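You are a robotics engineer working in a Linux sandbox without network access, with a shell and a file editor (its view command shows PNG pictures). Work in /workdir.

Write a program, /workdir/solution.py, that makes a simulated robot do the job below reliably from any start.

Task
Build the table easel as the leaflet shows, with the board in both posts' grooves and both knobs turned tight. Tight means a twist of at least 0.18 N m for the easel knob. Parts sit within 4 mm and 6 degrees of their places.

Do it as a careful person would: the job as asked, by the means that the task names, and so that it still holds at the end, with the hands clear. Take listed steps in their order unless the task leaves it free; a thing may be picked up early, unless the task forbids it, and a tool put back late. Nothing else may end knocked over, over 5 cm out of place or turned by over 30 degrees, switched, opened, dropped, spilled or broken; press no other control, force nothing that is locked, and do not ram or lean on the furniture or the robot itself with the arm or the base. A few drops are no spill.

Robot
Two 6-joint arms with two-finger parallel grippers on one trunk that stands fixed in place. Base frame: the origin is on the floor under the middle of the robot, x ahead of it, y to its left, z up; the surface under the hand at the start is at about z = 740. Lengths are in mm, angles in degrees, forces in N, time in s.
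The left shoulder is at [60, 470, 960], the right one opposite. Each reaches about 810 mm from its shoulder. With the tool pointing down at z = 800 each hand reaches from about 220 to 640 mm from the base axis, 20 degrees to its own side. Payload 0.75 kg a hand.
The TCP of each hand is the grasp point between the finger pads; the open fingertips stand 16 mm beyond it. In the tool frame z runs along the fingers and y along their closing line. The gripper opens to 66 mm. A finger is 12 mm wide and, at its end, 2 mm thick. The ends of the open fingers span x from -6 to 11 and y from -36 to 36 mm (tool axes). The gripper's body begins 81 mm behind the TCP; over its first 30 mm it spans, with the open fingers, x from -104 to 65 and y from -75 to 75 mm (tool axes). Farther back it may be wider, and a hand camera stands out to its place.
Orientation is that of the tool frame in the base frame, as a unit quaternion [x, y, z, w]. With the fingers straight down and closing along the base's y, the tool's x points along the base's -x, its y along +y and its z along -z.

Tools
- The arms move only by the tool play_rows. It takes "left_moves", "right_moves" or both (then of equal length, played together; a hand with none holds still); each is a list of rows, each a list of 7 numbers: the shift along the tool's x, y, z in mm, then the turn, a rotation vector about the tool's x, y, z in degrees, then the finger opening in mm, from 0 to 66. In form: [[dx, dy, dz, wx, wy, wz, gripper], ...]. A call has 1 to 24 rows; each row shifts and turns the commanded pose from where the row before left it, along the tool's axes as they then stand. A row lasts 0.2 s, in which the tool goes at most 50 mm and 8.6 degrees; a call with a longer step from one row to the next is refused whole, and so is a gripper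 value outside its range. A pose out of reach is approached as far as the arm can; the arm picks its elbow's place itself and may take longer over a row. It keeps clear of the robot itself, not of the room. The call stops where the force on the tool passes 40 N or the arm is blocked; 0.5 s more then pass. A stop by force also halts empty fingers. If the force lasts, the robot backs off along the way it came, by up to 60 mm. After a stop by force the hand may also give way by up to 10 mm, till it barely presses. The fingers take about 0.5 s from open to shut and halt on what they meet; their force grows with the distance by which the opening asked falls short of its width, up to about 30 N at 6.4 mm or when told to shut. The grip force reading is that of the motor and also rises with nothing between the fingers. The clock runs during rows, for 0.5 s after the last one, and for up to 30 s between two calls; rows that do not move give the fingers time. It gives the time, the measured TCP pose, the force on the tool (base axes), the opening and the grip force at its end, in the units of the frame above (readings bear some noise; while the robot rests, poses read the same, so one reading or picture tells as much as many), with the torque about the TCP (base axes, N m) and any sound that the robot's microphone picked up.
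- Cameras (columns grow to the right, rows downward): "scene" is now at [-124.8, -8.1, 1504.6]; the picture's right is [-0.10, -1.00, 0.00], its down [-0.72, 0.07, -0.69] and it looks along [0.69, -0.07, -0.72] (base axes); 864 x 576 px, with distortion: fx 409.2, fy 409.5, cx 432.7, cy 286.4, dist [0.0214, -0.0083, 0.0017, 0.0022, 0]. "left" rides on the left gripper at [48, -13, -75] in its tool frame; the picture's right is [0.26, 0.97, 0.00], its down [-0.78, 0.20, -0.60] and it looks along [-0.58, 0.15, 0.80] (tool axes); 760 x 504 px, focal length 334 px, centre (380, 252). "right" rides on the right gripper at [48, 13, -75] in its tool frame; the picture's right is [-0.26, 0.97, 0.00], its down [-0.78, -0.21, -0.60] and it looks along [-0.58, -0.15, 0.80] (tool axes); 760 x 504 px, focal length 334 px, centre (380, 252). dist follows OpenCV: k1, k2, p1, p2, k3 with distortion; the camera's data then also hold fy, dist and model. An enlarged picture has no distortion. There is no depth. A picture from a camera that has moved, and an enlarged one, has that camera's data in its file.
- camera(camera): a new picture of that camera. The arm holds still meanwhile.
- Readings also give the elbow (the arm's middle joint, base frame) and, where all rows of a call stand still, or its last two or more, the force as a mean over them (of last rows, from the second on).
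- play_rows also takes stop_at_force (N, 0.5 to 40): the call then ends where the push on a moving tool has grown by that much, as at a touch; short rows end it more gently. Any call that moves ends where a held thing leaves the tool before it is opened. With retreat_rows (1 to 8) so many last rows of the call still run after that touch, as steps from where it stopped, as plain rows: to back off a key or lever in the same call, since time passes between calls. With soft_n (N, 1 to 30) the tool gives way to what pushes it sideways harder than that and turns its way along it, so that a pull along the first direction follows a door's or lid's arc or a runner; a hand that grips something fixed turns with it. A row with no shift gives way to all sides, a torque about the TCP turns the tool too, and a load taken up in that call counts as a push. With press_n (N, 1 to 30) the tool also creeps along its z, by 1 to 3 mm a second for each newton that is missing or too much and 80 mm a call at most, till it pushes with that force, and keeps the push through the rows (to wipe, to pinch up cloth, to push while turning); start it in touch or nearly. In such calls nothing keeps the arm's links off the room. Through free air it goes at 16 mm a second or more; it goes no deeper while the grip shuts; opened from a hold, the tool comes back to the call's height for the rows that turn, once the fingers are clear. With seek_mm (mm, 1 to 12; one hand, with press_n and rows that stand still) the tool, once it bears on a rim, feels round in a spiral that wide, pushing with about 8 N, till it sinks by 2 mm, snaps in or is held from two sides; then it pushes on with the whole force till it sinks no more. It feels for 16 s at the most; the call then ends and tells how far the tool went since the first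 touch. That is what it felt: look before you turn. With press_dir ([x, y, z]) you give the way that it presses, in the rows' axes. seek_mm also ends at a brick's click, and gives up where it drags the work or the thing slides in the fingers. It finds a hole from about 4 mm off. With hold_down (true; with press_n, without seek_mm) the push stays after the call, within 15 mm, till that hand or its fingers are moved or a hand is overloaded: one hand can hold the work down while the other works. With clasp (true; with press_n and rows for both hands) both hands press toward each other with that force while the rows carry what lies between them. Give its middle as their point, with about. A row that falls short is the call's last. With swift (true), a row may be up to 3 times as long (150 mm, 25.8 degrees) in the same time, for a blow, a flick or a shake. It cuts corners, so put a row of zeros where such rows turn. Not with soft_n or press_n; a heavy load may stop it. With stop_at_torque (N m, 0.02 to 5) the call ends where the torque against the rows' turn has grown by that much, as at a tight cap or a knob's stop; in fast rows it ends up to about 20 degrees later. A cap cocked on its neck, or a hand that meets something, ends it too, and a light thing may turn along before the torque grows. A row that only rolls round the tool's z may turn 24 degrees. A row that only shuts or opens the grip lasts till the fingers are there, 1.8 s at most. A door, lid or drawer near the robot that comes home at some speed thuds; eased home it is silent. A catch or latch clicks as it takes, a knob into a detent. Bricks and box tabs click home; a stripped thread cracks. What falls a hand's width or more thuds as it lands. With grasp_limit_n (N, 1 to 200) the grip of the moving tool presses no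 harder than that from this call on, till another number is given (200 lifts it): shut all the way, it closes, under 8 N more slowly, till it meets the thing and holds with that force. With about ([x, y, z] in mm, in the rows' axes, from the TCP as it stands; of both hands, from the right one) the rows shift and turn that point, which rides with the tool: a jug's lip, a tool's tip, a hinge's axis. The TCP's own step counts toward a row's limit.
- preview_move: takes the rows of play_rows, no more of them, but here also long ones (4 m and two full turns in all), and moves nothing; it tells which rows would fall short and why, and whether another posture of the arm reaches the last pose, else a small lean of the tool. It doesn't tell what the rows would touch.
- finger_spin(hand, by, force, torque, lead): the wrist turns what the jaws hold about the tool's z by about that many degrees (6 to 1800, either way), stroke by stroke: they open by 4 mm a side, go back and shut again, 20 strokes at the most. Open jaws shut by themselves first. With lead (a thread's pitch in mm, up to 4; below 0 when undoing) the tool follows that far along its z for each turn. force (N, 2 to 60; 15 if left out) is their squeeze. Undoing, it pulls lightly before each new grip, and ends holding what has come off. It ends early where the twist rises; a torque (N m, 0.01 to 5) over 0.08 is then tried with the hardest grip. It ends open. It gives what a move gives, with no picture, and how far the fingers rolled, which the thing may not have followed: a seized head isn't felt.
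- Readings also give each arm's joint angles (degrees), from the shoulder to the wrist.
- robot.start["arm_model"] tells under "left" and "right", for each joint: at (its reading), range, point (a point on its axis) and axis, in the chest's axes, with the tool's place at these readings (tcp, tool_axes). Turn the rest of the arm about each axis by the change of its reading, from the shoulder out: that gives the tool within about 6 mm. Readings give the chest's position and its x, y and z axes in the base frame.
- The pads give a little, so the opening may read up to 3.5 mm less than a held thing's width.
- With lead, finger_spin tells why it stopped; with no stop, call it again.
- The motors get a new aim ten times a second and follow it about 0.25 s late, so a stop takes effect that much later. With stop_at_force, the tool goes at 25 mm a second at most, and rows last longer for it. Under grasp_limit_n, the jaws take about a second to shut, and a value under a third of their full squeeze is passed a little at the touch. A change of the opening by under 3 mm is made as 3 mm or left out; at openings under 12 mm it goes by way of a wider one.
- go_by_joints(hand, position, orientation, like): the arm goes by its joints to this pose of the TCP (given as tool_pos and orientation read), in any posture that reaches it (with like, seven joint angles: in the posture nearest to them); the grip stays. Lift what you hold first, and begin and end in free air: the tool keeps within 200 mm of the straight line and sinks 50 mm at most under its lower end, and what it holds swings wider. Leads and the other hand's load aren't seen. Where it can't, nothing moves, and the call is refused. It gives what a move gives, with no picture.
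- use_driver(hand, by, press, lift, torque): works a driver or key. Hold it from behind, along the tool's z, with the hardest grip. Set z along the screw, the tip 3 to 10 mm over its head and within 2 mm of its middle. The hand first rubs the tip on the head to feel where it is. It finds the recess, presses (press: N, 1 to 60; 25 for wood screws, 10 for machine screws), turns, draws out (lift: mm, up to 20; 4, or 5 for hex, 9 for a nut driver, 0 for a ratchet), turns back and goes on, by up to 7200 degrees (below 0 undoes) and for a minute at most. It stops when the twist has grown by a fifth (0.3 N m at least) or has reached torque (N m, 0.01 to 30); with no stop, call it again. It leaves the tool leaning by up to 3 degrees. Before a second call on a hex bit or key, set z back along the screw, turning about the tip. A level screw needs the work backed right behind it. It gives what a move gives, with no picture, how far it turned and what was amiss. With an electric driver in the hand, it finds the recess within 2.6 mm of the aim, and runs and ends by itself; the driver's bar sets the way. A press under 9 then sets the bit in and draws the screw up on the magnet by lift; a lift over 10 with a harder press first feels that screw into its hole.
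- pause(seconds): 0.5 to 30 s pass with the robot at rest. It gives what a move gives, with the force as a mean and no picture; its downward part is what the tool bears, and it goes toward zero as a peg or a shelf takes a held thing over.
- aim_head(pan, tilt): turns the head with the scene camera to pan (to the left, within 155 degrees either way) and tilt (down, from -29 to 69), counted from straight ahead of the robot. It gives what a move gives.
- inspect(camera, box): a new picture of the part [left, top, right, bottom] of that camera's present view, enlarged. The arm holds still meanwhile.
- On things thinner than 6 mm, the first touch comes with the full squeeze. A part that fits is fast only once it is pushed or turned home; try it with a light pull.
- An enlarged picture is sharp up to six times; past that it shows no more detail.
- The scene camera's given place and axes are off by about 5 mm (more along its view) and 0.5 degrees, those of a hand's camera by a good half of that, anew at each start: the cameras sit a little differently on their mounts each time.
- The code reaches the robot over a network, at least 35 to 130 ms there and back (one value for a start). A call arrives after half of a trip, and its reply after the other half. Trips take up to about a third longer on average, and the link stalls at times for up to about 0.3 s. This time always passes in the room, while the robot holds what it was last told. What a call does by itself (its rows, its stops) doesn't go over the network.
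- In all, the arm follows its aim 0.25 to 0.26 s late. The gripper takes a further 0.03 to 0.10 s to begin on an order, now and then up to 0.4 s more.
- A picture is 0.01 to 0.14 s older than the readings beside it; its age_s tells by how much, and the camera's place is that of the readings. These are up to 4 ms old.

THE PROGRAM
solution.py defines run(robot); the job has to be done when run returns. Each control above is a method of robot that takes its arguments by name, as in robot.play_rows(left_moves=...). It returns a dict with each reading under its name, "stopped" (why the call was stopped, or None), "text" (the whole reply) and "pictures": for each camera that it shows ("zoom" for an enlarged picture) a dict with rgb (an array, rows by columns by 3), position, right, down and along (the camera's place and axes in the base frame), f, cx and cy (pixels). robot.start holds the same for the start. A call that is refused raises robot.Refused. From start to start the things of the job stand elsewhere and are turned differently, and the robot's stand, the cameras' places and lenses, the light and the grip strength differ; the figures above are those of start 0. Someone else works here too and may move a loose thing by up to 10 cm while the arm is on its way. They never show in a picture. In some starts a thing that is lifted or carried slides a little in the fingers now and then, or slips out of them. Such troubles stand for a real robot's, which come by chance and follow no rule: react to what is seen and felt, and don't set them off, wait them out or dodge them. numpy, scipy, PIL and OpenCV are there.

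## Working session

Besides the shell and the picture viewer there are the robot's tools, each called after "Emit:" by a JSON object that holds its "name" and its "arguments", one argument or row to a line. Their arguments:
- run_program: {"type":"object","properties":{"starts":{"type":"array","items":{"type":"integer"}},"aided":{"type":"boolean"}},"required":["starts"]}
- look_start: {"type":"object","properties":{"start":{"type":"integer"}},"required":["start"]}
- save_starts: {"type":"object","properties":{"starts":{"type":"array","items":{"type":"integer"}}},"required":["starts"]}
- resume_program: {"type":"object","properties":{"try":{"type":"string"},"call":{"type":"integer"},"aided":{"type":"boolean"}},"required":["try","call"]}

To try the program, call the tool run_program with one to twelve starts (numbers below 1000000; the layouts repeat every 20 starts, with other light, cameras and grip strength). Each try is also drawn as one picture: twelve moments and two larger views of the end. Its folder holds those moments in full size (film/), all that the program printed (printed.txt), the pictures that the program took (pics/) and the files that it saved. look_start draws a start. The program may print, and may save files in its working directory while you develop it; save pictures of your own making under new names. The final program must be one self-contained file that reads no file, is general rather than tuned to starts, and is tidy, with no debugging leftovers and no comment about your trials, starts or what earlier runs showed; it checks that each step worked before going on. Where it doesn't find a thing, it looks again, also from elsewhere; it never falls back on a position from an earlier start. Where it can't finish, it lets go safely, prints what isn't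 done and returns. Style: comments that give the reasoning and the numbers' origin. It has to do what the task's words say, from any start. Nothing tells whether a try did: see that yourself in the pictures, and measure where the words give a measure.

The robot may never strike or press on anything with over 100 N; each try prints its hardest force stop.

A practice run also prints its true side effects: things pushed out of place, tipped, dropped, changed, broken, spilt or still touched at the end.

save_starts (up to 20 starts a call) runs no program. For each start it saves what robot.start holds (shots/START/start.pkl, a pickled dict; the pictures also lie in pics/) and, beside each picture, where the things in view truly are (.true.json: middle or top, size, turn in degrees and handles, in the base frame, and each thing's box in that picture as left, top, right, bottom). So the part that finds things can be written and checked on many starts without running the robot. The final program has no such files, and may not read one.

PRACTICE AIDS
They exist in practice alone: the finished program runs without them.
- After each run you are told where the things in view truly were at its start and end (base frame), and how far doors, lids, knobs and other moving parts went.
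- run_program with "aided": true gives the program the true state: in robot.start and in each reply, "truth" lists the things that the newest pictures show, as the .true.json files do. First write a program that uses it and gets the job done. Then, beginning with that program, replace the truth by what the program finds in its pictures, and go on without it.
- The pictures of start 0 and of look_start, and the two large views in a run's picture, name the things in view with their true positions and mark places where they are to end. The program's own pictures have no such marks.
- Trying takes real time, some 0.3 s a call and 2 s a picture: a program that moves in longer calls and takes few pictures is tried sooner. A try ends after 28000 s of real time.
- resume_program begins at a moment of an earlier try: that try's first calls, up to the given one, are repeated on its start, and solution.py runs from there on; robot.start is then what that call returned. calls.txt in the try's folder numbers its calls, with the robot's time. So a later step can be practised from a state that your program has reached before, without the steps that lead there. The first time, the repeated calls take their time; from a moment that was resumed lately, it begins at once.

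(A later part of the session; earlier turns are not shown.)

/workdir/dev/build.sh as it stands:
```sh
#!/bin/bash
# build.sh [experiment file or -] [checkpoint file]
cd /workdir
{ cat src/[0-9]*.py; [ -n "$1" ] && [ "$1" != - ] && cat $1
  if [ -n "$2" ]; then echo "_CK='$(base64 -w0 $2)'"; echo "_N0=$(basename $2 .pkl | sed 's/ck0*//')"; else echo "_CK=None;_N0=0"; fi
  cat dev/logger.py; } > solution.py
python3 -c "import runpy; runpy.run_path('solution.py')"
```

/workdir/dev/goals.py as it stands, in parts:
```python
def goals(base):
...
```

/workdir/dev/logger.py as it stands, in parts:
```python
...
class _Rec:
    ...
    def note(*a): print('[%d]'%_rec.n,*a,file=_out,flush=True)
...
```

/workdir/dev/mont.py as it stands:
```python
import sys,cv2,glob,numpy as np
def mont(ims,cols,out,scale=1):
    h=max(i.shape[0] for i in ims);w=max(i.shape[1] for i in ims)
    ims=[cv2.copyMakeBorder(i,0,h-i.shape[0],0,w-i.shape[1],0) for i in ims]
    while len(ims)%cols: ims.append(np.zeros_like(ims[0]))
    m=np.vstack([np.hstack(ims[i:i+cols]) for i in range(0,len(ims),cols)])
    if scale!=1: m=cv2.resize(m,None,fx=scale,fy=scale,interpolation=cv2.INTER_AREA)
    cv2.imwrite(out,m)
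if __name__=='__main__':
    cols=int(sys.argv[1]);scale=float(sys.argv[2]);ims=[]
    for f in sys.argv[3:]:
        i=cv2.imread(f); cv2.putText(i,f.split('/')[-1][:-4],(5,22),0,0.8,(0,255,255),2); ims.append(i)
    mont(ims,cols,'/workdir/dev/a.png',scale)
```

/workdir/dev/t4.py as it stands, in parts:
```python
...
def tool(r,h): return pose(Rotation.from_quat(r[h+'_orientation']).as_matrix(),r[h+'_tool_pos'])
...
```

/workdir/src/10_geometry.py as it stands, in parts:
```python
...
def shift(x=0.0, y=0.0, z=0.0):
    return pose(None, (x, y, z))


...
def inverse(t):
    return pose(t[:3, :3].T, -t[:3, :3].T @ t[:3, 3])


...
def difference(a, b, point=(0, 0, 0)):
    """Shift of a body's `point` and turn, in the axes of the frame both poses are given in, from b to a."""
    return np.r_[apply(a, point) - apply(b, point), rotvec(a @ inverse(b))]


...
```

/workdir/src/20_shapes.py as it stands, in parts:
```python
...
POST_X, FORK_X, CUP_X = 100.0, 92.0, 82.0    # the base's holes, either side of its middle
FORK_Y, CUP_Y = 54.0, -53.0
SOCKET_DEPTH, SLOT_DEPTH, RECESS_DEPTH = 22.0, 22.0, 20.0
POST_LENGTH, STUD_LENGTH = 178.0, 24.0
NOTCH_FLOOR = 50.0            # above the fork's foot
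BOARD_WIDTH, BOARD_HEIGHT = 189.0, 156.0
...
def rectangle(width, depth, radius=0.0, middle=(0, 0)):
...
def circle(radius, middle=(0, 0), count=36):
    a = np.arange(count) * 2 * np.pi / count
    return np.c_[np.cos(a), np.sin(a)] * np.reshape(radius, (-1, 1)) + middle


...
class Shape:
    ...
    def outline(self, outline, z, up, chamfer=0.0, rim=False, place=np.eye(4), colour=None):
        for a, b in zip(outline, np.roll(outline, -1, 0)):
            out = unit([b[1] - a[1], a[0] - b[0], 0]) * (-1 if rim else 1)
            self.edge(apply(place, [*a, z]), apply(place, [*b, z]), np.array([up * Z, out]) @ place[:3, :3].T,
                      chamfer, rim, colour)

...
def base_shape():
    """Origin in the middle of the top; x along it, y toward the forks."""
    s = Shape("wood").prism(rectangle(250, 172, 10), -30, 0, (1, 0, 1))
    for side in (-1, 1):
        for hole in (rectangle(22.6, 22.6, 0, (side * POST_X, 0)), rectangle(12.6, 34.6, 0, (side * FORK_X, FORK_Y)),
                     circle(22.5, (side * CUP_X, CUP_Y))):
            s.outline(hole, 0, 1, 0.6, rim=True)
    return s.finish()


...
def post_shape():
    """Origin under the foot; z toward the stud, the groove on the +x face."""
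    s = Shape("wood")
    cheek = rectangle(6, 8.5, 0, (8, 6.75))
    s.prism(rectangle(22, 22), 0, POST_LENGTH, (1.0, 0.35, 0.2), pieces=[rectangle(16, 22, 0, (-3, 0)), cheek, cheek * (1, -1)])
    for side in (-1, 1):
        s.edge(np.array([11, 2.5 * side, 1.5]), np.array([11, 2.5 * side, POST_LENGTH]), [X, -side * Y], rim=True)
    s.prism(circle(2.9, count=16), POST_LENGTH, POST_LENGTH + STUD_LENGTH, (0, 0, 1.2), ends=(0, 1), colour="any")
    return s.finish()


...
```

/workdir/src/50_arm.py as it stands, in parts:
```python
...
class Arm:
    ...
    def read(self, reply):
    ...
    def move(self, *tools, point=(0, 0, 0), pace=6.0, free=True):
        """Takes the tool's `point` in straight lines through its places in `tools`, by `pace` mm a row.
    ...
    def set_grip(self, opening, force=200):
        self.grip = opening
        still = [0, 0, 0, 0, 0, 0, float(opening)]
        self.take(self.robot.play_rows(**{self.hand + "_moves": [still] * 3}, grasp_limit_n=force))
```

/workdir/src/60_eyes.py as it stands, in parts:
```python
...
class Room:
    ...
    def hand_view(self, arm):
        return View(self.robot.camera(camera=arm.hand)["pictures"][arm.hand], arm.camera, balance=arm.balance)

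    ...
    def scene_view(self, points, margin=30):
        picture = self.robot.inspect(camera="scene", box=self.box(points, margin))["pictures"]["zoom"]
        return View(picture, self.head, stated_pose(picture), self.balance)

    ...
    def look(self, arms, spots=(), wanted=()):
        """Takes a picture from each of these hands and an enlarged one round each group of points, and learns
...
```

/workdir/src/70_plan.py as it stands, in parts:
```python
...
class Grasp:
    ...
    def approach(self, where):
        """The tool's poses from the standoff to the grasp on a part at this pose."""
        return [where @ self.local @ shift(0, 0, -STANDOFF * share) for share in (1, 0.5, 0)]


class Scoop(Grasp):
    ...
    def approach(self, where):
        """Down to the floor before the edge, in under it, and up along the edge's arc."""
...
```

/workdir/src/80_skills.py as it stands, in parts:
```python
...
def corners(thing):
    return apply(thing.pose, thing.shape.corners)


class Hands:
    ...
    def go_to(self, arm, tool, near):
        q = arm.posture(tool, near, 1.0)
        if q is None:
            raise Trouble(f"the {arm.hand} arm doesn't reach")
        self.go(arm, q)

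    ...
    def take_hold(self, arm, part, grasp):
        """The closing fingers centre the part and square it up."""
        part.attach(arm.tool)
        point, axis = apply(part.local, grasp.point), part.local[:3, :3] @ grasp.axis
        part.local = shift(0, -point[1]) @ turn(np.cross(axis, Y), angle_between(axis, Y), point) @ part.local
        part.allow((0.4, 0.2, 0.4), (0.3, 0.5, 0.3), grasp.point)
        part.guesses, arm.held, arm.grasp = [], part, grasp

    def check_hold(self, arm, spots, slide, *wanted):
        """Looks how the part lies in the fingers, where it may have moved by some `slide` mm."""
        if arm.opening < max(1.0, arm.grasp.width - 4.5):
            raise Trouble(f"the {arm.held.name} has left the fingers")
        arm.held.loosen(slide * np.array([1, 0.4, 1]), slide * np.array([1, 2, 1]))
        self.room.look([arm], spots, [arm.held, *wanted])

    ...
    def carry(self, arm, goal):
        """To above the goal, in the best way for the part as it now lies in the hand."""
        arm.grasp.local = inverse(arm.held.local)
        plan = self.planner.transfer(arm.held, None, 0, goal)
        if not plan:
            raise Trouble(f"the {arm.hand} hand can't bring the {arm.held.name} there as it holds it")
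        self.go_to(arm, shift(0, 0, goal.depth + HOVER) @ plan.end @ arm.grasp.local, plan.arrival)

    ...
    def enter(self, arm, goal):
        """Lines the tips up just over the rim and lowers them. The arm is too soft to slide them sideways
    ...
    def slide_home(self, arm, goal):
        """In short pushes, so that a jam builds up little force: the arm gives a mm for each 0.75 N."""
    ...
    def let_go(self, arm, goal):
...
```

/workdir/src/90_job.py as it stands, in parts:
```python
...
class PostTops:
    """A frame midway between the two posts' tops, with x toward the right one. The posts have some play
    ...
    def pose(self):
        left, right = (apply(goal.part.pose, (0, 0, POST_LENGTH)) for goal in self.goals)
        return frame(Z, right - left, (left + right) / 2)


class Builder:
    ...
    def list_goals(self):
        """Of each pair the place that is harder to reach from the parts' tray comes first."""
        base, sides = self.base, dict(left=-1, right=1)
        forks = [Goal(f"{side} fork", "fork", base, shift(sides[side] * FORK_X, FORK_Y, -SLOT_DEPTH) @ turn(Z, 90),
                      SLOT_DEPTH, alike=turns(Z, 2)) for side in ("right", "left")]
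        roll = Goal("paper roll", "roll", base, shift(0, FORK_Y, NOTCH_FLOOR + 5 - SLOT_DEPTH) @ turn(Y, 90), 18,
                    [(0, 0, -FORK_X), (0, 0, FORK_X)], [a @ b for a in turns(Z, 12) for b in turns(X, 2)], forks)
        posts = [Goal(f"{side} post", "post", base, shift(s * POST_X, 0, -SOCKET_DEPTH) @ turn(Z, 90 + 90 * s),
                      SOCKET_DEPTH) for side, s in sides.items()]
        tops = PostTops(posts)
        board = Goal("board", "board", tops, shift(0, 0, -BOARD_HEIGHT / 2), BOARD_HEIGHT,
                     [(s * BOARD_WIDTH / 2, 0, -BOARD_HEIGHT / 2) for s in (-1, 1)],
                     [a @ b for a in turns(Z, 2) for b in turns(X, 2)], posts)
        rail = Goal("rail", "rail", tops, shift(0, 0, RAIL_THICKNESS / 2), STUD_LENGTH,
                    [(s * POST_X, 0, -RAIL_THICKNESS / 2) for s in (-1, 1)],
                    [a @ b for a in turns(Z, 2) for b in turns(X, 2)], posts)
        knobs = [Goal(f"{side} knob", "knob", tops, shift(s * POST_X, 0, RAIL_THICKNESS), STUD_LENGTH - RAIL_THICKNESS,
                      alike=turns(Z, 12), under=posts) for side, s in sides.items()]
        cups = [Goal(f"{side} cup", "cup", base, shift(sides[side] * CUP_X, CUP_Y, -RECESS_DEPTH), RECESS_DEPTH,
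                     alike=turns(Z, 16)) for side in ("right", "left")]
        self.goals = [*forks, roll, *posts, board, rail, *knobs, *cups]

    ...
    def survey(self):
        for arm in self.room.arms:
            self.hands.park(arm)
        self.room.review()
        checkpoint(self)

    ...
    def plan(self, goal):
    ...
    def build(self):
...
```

View /workdir/dev/a.png

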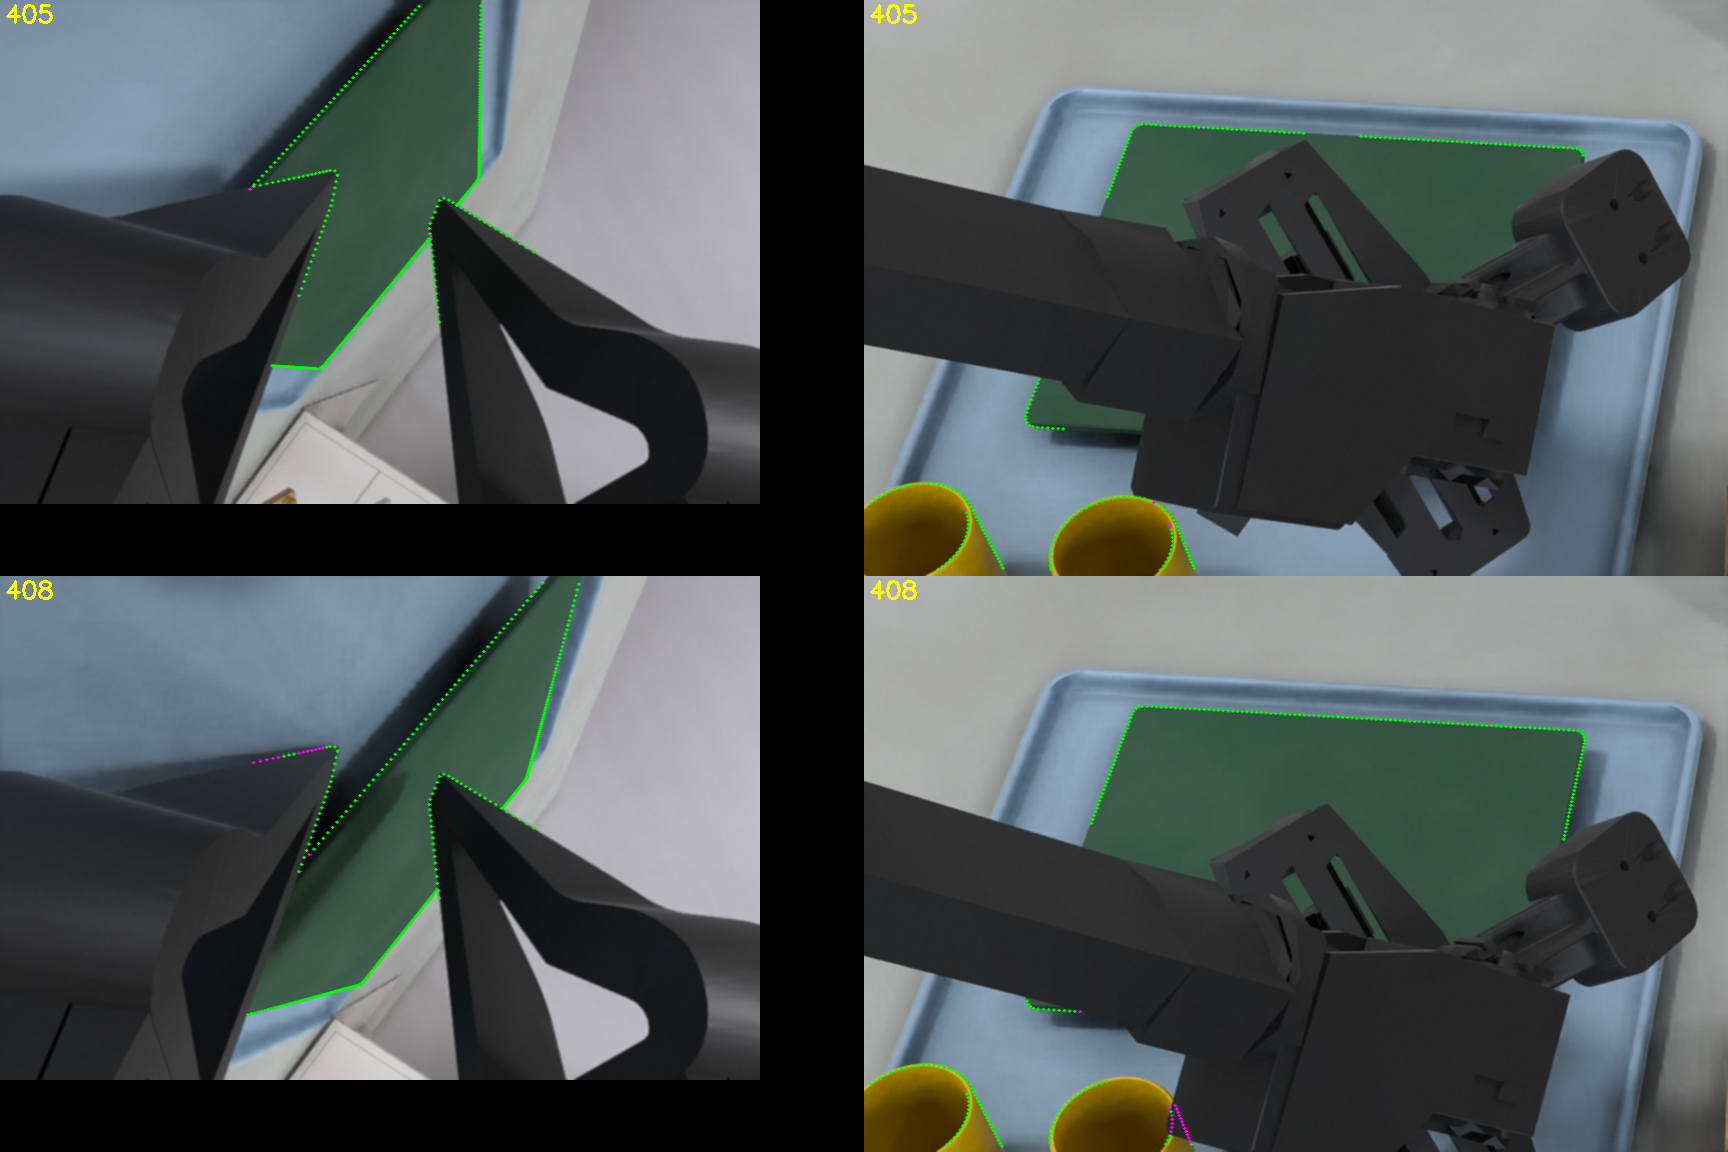

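```bash
cd /workdir; sed -n '399,405p' runs/014_start0/calls.txt | cut -c1-110; ls runs/014_start*/ck*; python3 - <<'E'
p='src/20_shapes.py'; s=open(p).read()
s=s.replace("POST_LENGTH, STUD_LENGTH = 178.0, 24.0","POST_LENGTH, STUD_LENGTH = 179.0, 23.0")
s=s.replace("0, POST_LENGTH, (1.0, 0.35, 0.2), pieces","0, POST_LENGTH, (0.5, 0.35, 0.2), pieces")
s=s.replace("POST_LENGTH + STUD_LENGTH, (0, 0, 1.2), ends","POST_LENGTH + STUD_LENGTH - 0.6, (0, 0, 1.0), ends")
s=s.replace("""(rectangle(22.6, 22.6, 0, (side * POST_X, 0)), rectangle(12.6, 34.6, 0, (side * FORK_X, FORK_Y)),
                     circle(22.5, (side * CUP_X, CUP_Y))):
            s.outline(hole, 0, 1, 0.6, rim=True)""","""(rectangle(23, 23, 0, (side * POST_X, 0)), rectangle(13, 35, 0, (side * FORK_X, FORK_Y)),
                     circle(22.7, (side * CUP_X, CUP_Y))):
            s.outline(hole, 0, 1, 0.1, rim=True)""")
open(p,'w').write(s)
p='src/90_job.py'; s=open(p).read()
s=s.replace("""tops, shift(0, 0, -BOARD_HEIGHT / 2), BOARD_HEIGHT,""","""tops, shift(0, 0, BOARD_HEIGHT / 2 - groove), groove,""")
s=s.replace("        tops = PostTops(posts)\n","        tops, groove = PostTops(posts), POST_LENGTH - SOCKET_DEPTH\n")
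open(p,'w').write(s)
E
cat > dev/e6.py <<'E'
def experiment(B):
    R,H=B.room,B.hands; goal=B.goals[5]; plan=B.plan(goal); arm,part,grasp=plan.arm,plan.part,plan.grasp
    def shot(name):
        a=R.hand_view(arm).rgb; b=R.scene_view(corners(part),60).rgb
        cv2.imwrite('s_%s.jpg'%name,np.hstack([cv2.copyMakeBorder(a,0,72,0,0,0),b])[:,:,::-1]); note(name,arm.opening,arm.tool.pose[:3,3])
    arm.set_grip(grasp.opening); H.go_to(arm,grasp.approach(part.pose)[0],plan.start)
    for step in (1,2):
        R.look([arm],[corners(part)],[part]); tools=grasp.approach(part.pose); arm.move(tools[step],pace=4,free=step==1)
    note('miss',difference(arm.tool.pose,tools[2])); shot('1in')
    arm.set_grip(0,12); shot('2shut')
    arm.move(*tools[3:5],pace=5,free=False); shot('3part')
    arm.move(*tools[5:],pace=5,free=False); shot('4up')
    part.pose=arm.tool.pose@inverse(grasp.local)
    arm.set_grip(0); H.take_hold(arm,part,grasp)
    arm.move(shift(0,0,30)@arm.tool.pose,free=False); shot('5free')
    H.check_hold(arm,[corners(part)],3); note("lifted", arm.opening, difference(part.local, inverse(grasp.local), grasp.point))
    H.carry(arm,goal); H.enter(arm,goal); H.slide_home(arm,goal); H.let_go(arm,goal); goal.part=part; B.survey(); B.build()
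E
dev/build.sh dev/e6.py runs/014_start0/ck401.pkl
```

```text
399 599.1 s go_by_joints
400 601.9 s go_by_joints
401 601.9 s inspect
402 604.7 s play_rows
403 607.3 s go_by_joints
404 607.4 s camera
405 607.5 s inspect
runs/014_start0/ck087.pkl
runs/014_start0/ck145.pkl
runs/014_start0/ck208.pkl
runs/014_start0/ck243.pkl
runs/014_start0/ck303.pkl
runs/014_start0/ck346.pkl
runs/014_start0/ck401.pkl
runs/014_start1/ck103.pkl
runs/014_start1/ck141.pkl
runs/014_start1/ck175.pkl
runs/014_start1/ck212.pkl
runs/014_start12/ck094.pkl
runs/014_start12/ck136.pkl
runs/014_start8/ck138.pkl
runs/014_start8/ck175.pkl
runs/014_start8/ck226.pkl
runs/014_start8/ck263.pkl
runs/014_start8/ck334.pkl
runs/014_start8/ck374.pkl
runs/014_start8/ck423.pkl
```

Emit:
{"name": "resume_program", "arguments": {
  "try": "014_start0",
  "call": 401
}}

```text
start 0: the program ran to its end; ended at 628 s after 25 calls; force stops 0; side effects: none; picture: runs/015_start0/film.png
truly, at the start (base frame, mm): easel base middle [418.0, -96.0, 755.0], turned -93.0 degrees; roll fork middle [348.0, 205.0, 750.0], turned -91.0 degrees; grooved post middle [462.0, -314.0, 755.0], turned -51.0 degrees; water cup middle [355.0, 338.0, 771.0], turned -95.0 degrees; roll fork middle [342.0, 137.0, 750.0], turned -98.0 degrees; grooved post middle [462.0, -368.0, 755.0], turned -51.0 degrees; water cup middle [349.0, 266.0, 771.0], turned -95.0 degrees; easel board middle [501.0, 225.0, 758.0], turned -95.0 degrees; easel rail middle [462.0, -426.0, 750.0], turned 1.0 degrees; paper roll middle [458.0, -504.0, 767.0], turned 1.0 degrees; easel knob middle [309.0, -349.0, 754.0], turned 91.0 degrees; easel knob middle [310.0, -429.0, 754.0], turned 91.0 degrees; easel tray middle [441.0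, 230.0, 748.0], turned -95.0 degrees; easel tray middle [432.0, -418.0, 752.0], turned -89.0 degrees; leaflet middle [758.0, -142.0, 873.0], turned -85.0 degrees
truly, at the end (base frame, mm): easel base middle [477.0, -275.0, 755.0], turned -97.0 degrees; roll fork middle [519.0, -374.0, 782.0], turned 173.0 degrees; grooved post middle [479.0, -259.0, 781.0], turned 54.0 degrees; water cup middle [355.0, 338.0, 771.0], turned -95.0 degrees; roll fork middle [315.0, 144.0, 750.0], turned -98.0 degrees; grooved post middle [362.0, -478.0, 755.0], turned -72.0 degrees; water cup middle [349.0, 266.0, 771.0], turned -95.0 degrees; easel board middle [524.0, 230.0, 758.0], turned -97.0 degrees; easel rail middle [461.0, -537.0, 750.0], turned -5.0 degrees; paper roll middle [534.0, -287.0, 797.0], turned -99.0 degrees; easel knob middle [319.0, -447.0, 754.0], turned 82.0 degrees; easel knob middle [310.0, -529.0, 754.0], turned 83.0 degrees; easel tray middle [441.0, 231.0, 748.0], turned -95.0 degrees; easel tray middle [431.0, -546.0, 752.0], turned -97.0 degrees
[ WARN:0@535.311] global loadsave.cpp:1063 imwrite_ Unsupported depth image for selected encoder is fallbacked to CV_8U.
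CRASH Trouble('the board has left the fingers')
calls 426 wall 31 s
```

```bash
cd /workdir; cat runs/015_start0/notes.txt | cut -c1-170 | grep -v "^  " | head -20; python3 dev/mont.py 2 0.55 runs/015_start0/s_*.jpg; diff <(cut -d' ' -f1,4- runs/014_start0/calls.txt) <(cut -d' ' -f1,4- runs/015_start0/calls.txt) | head -8; head -5 runs/015_start0/calls.txt
```

```text
[403] PLAN board -> board 7.5 left [ 0.  0. 67.] [-55.  36. 103.  55.  62. -43.] [ -56.   35.   37.  -18.   79. -148.]
[407]       fit   | [ 0.55  1.12 -0.12  0.22 -0.21  0.16]
[410]       fit  finger 0.43 cup 0.51 | [-0.06  0.1  -0.06  0.05 -0.18  0.01]
[411] miss [-0.69  1.92 -0.63  0.35  0.4  -0.12]
[413] 1in 29.9 [428.22 233.55 769.58]
[416] 2shut 0.0 [429.09 232.38 771.79]
[419] 3part 0.0 [438.65 228.04 808.31]
[422] 4up 0.0 [481.59 219.02 867.74]
[426] 5free 0.0 [480.26 219.68 898.58]
[426] Traceback (most recent call last):
<run_path>.Trouble: the board has left the fingers

402,410c402,410
< 402 play_rows
< 403 go_by_joints
< 404 camera
< 405 inspect
< 406 play_rows
< 407 camera
< 408 inspect
1 0.1 s camera
2 2.3 s go_by_joints
3 2.4 s camera
4 4.2 s go_by_joints
5 5.4 s aim_head
```

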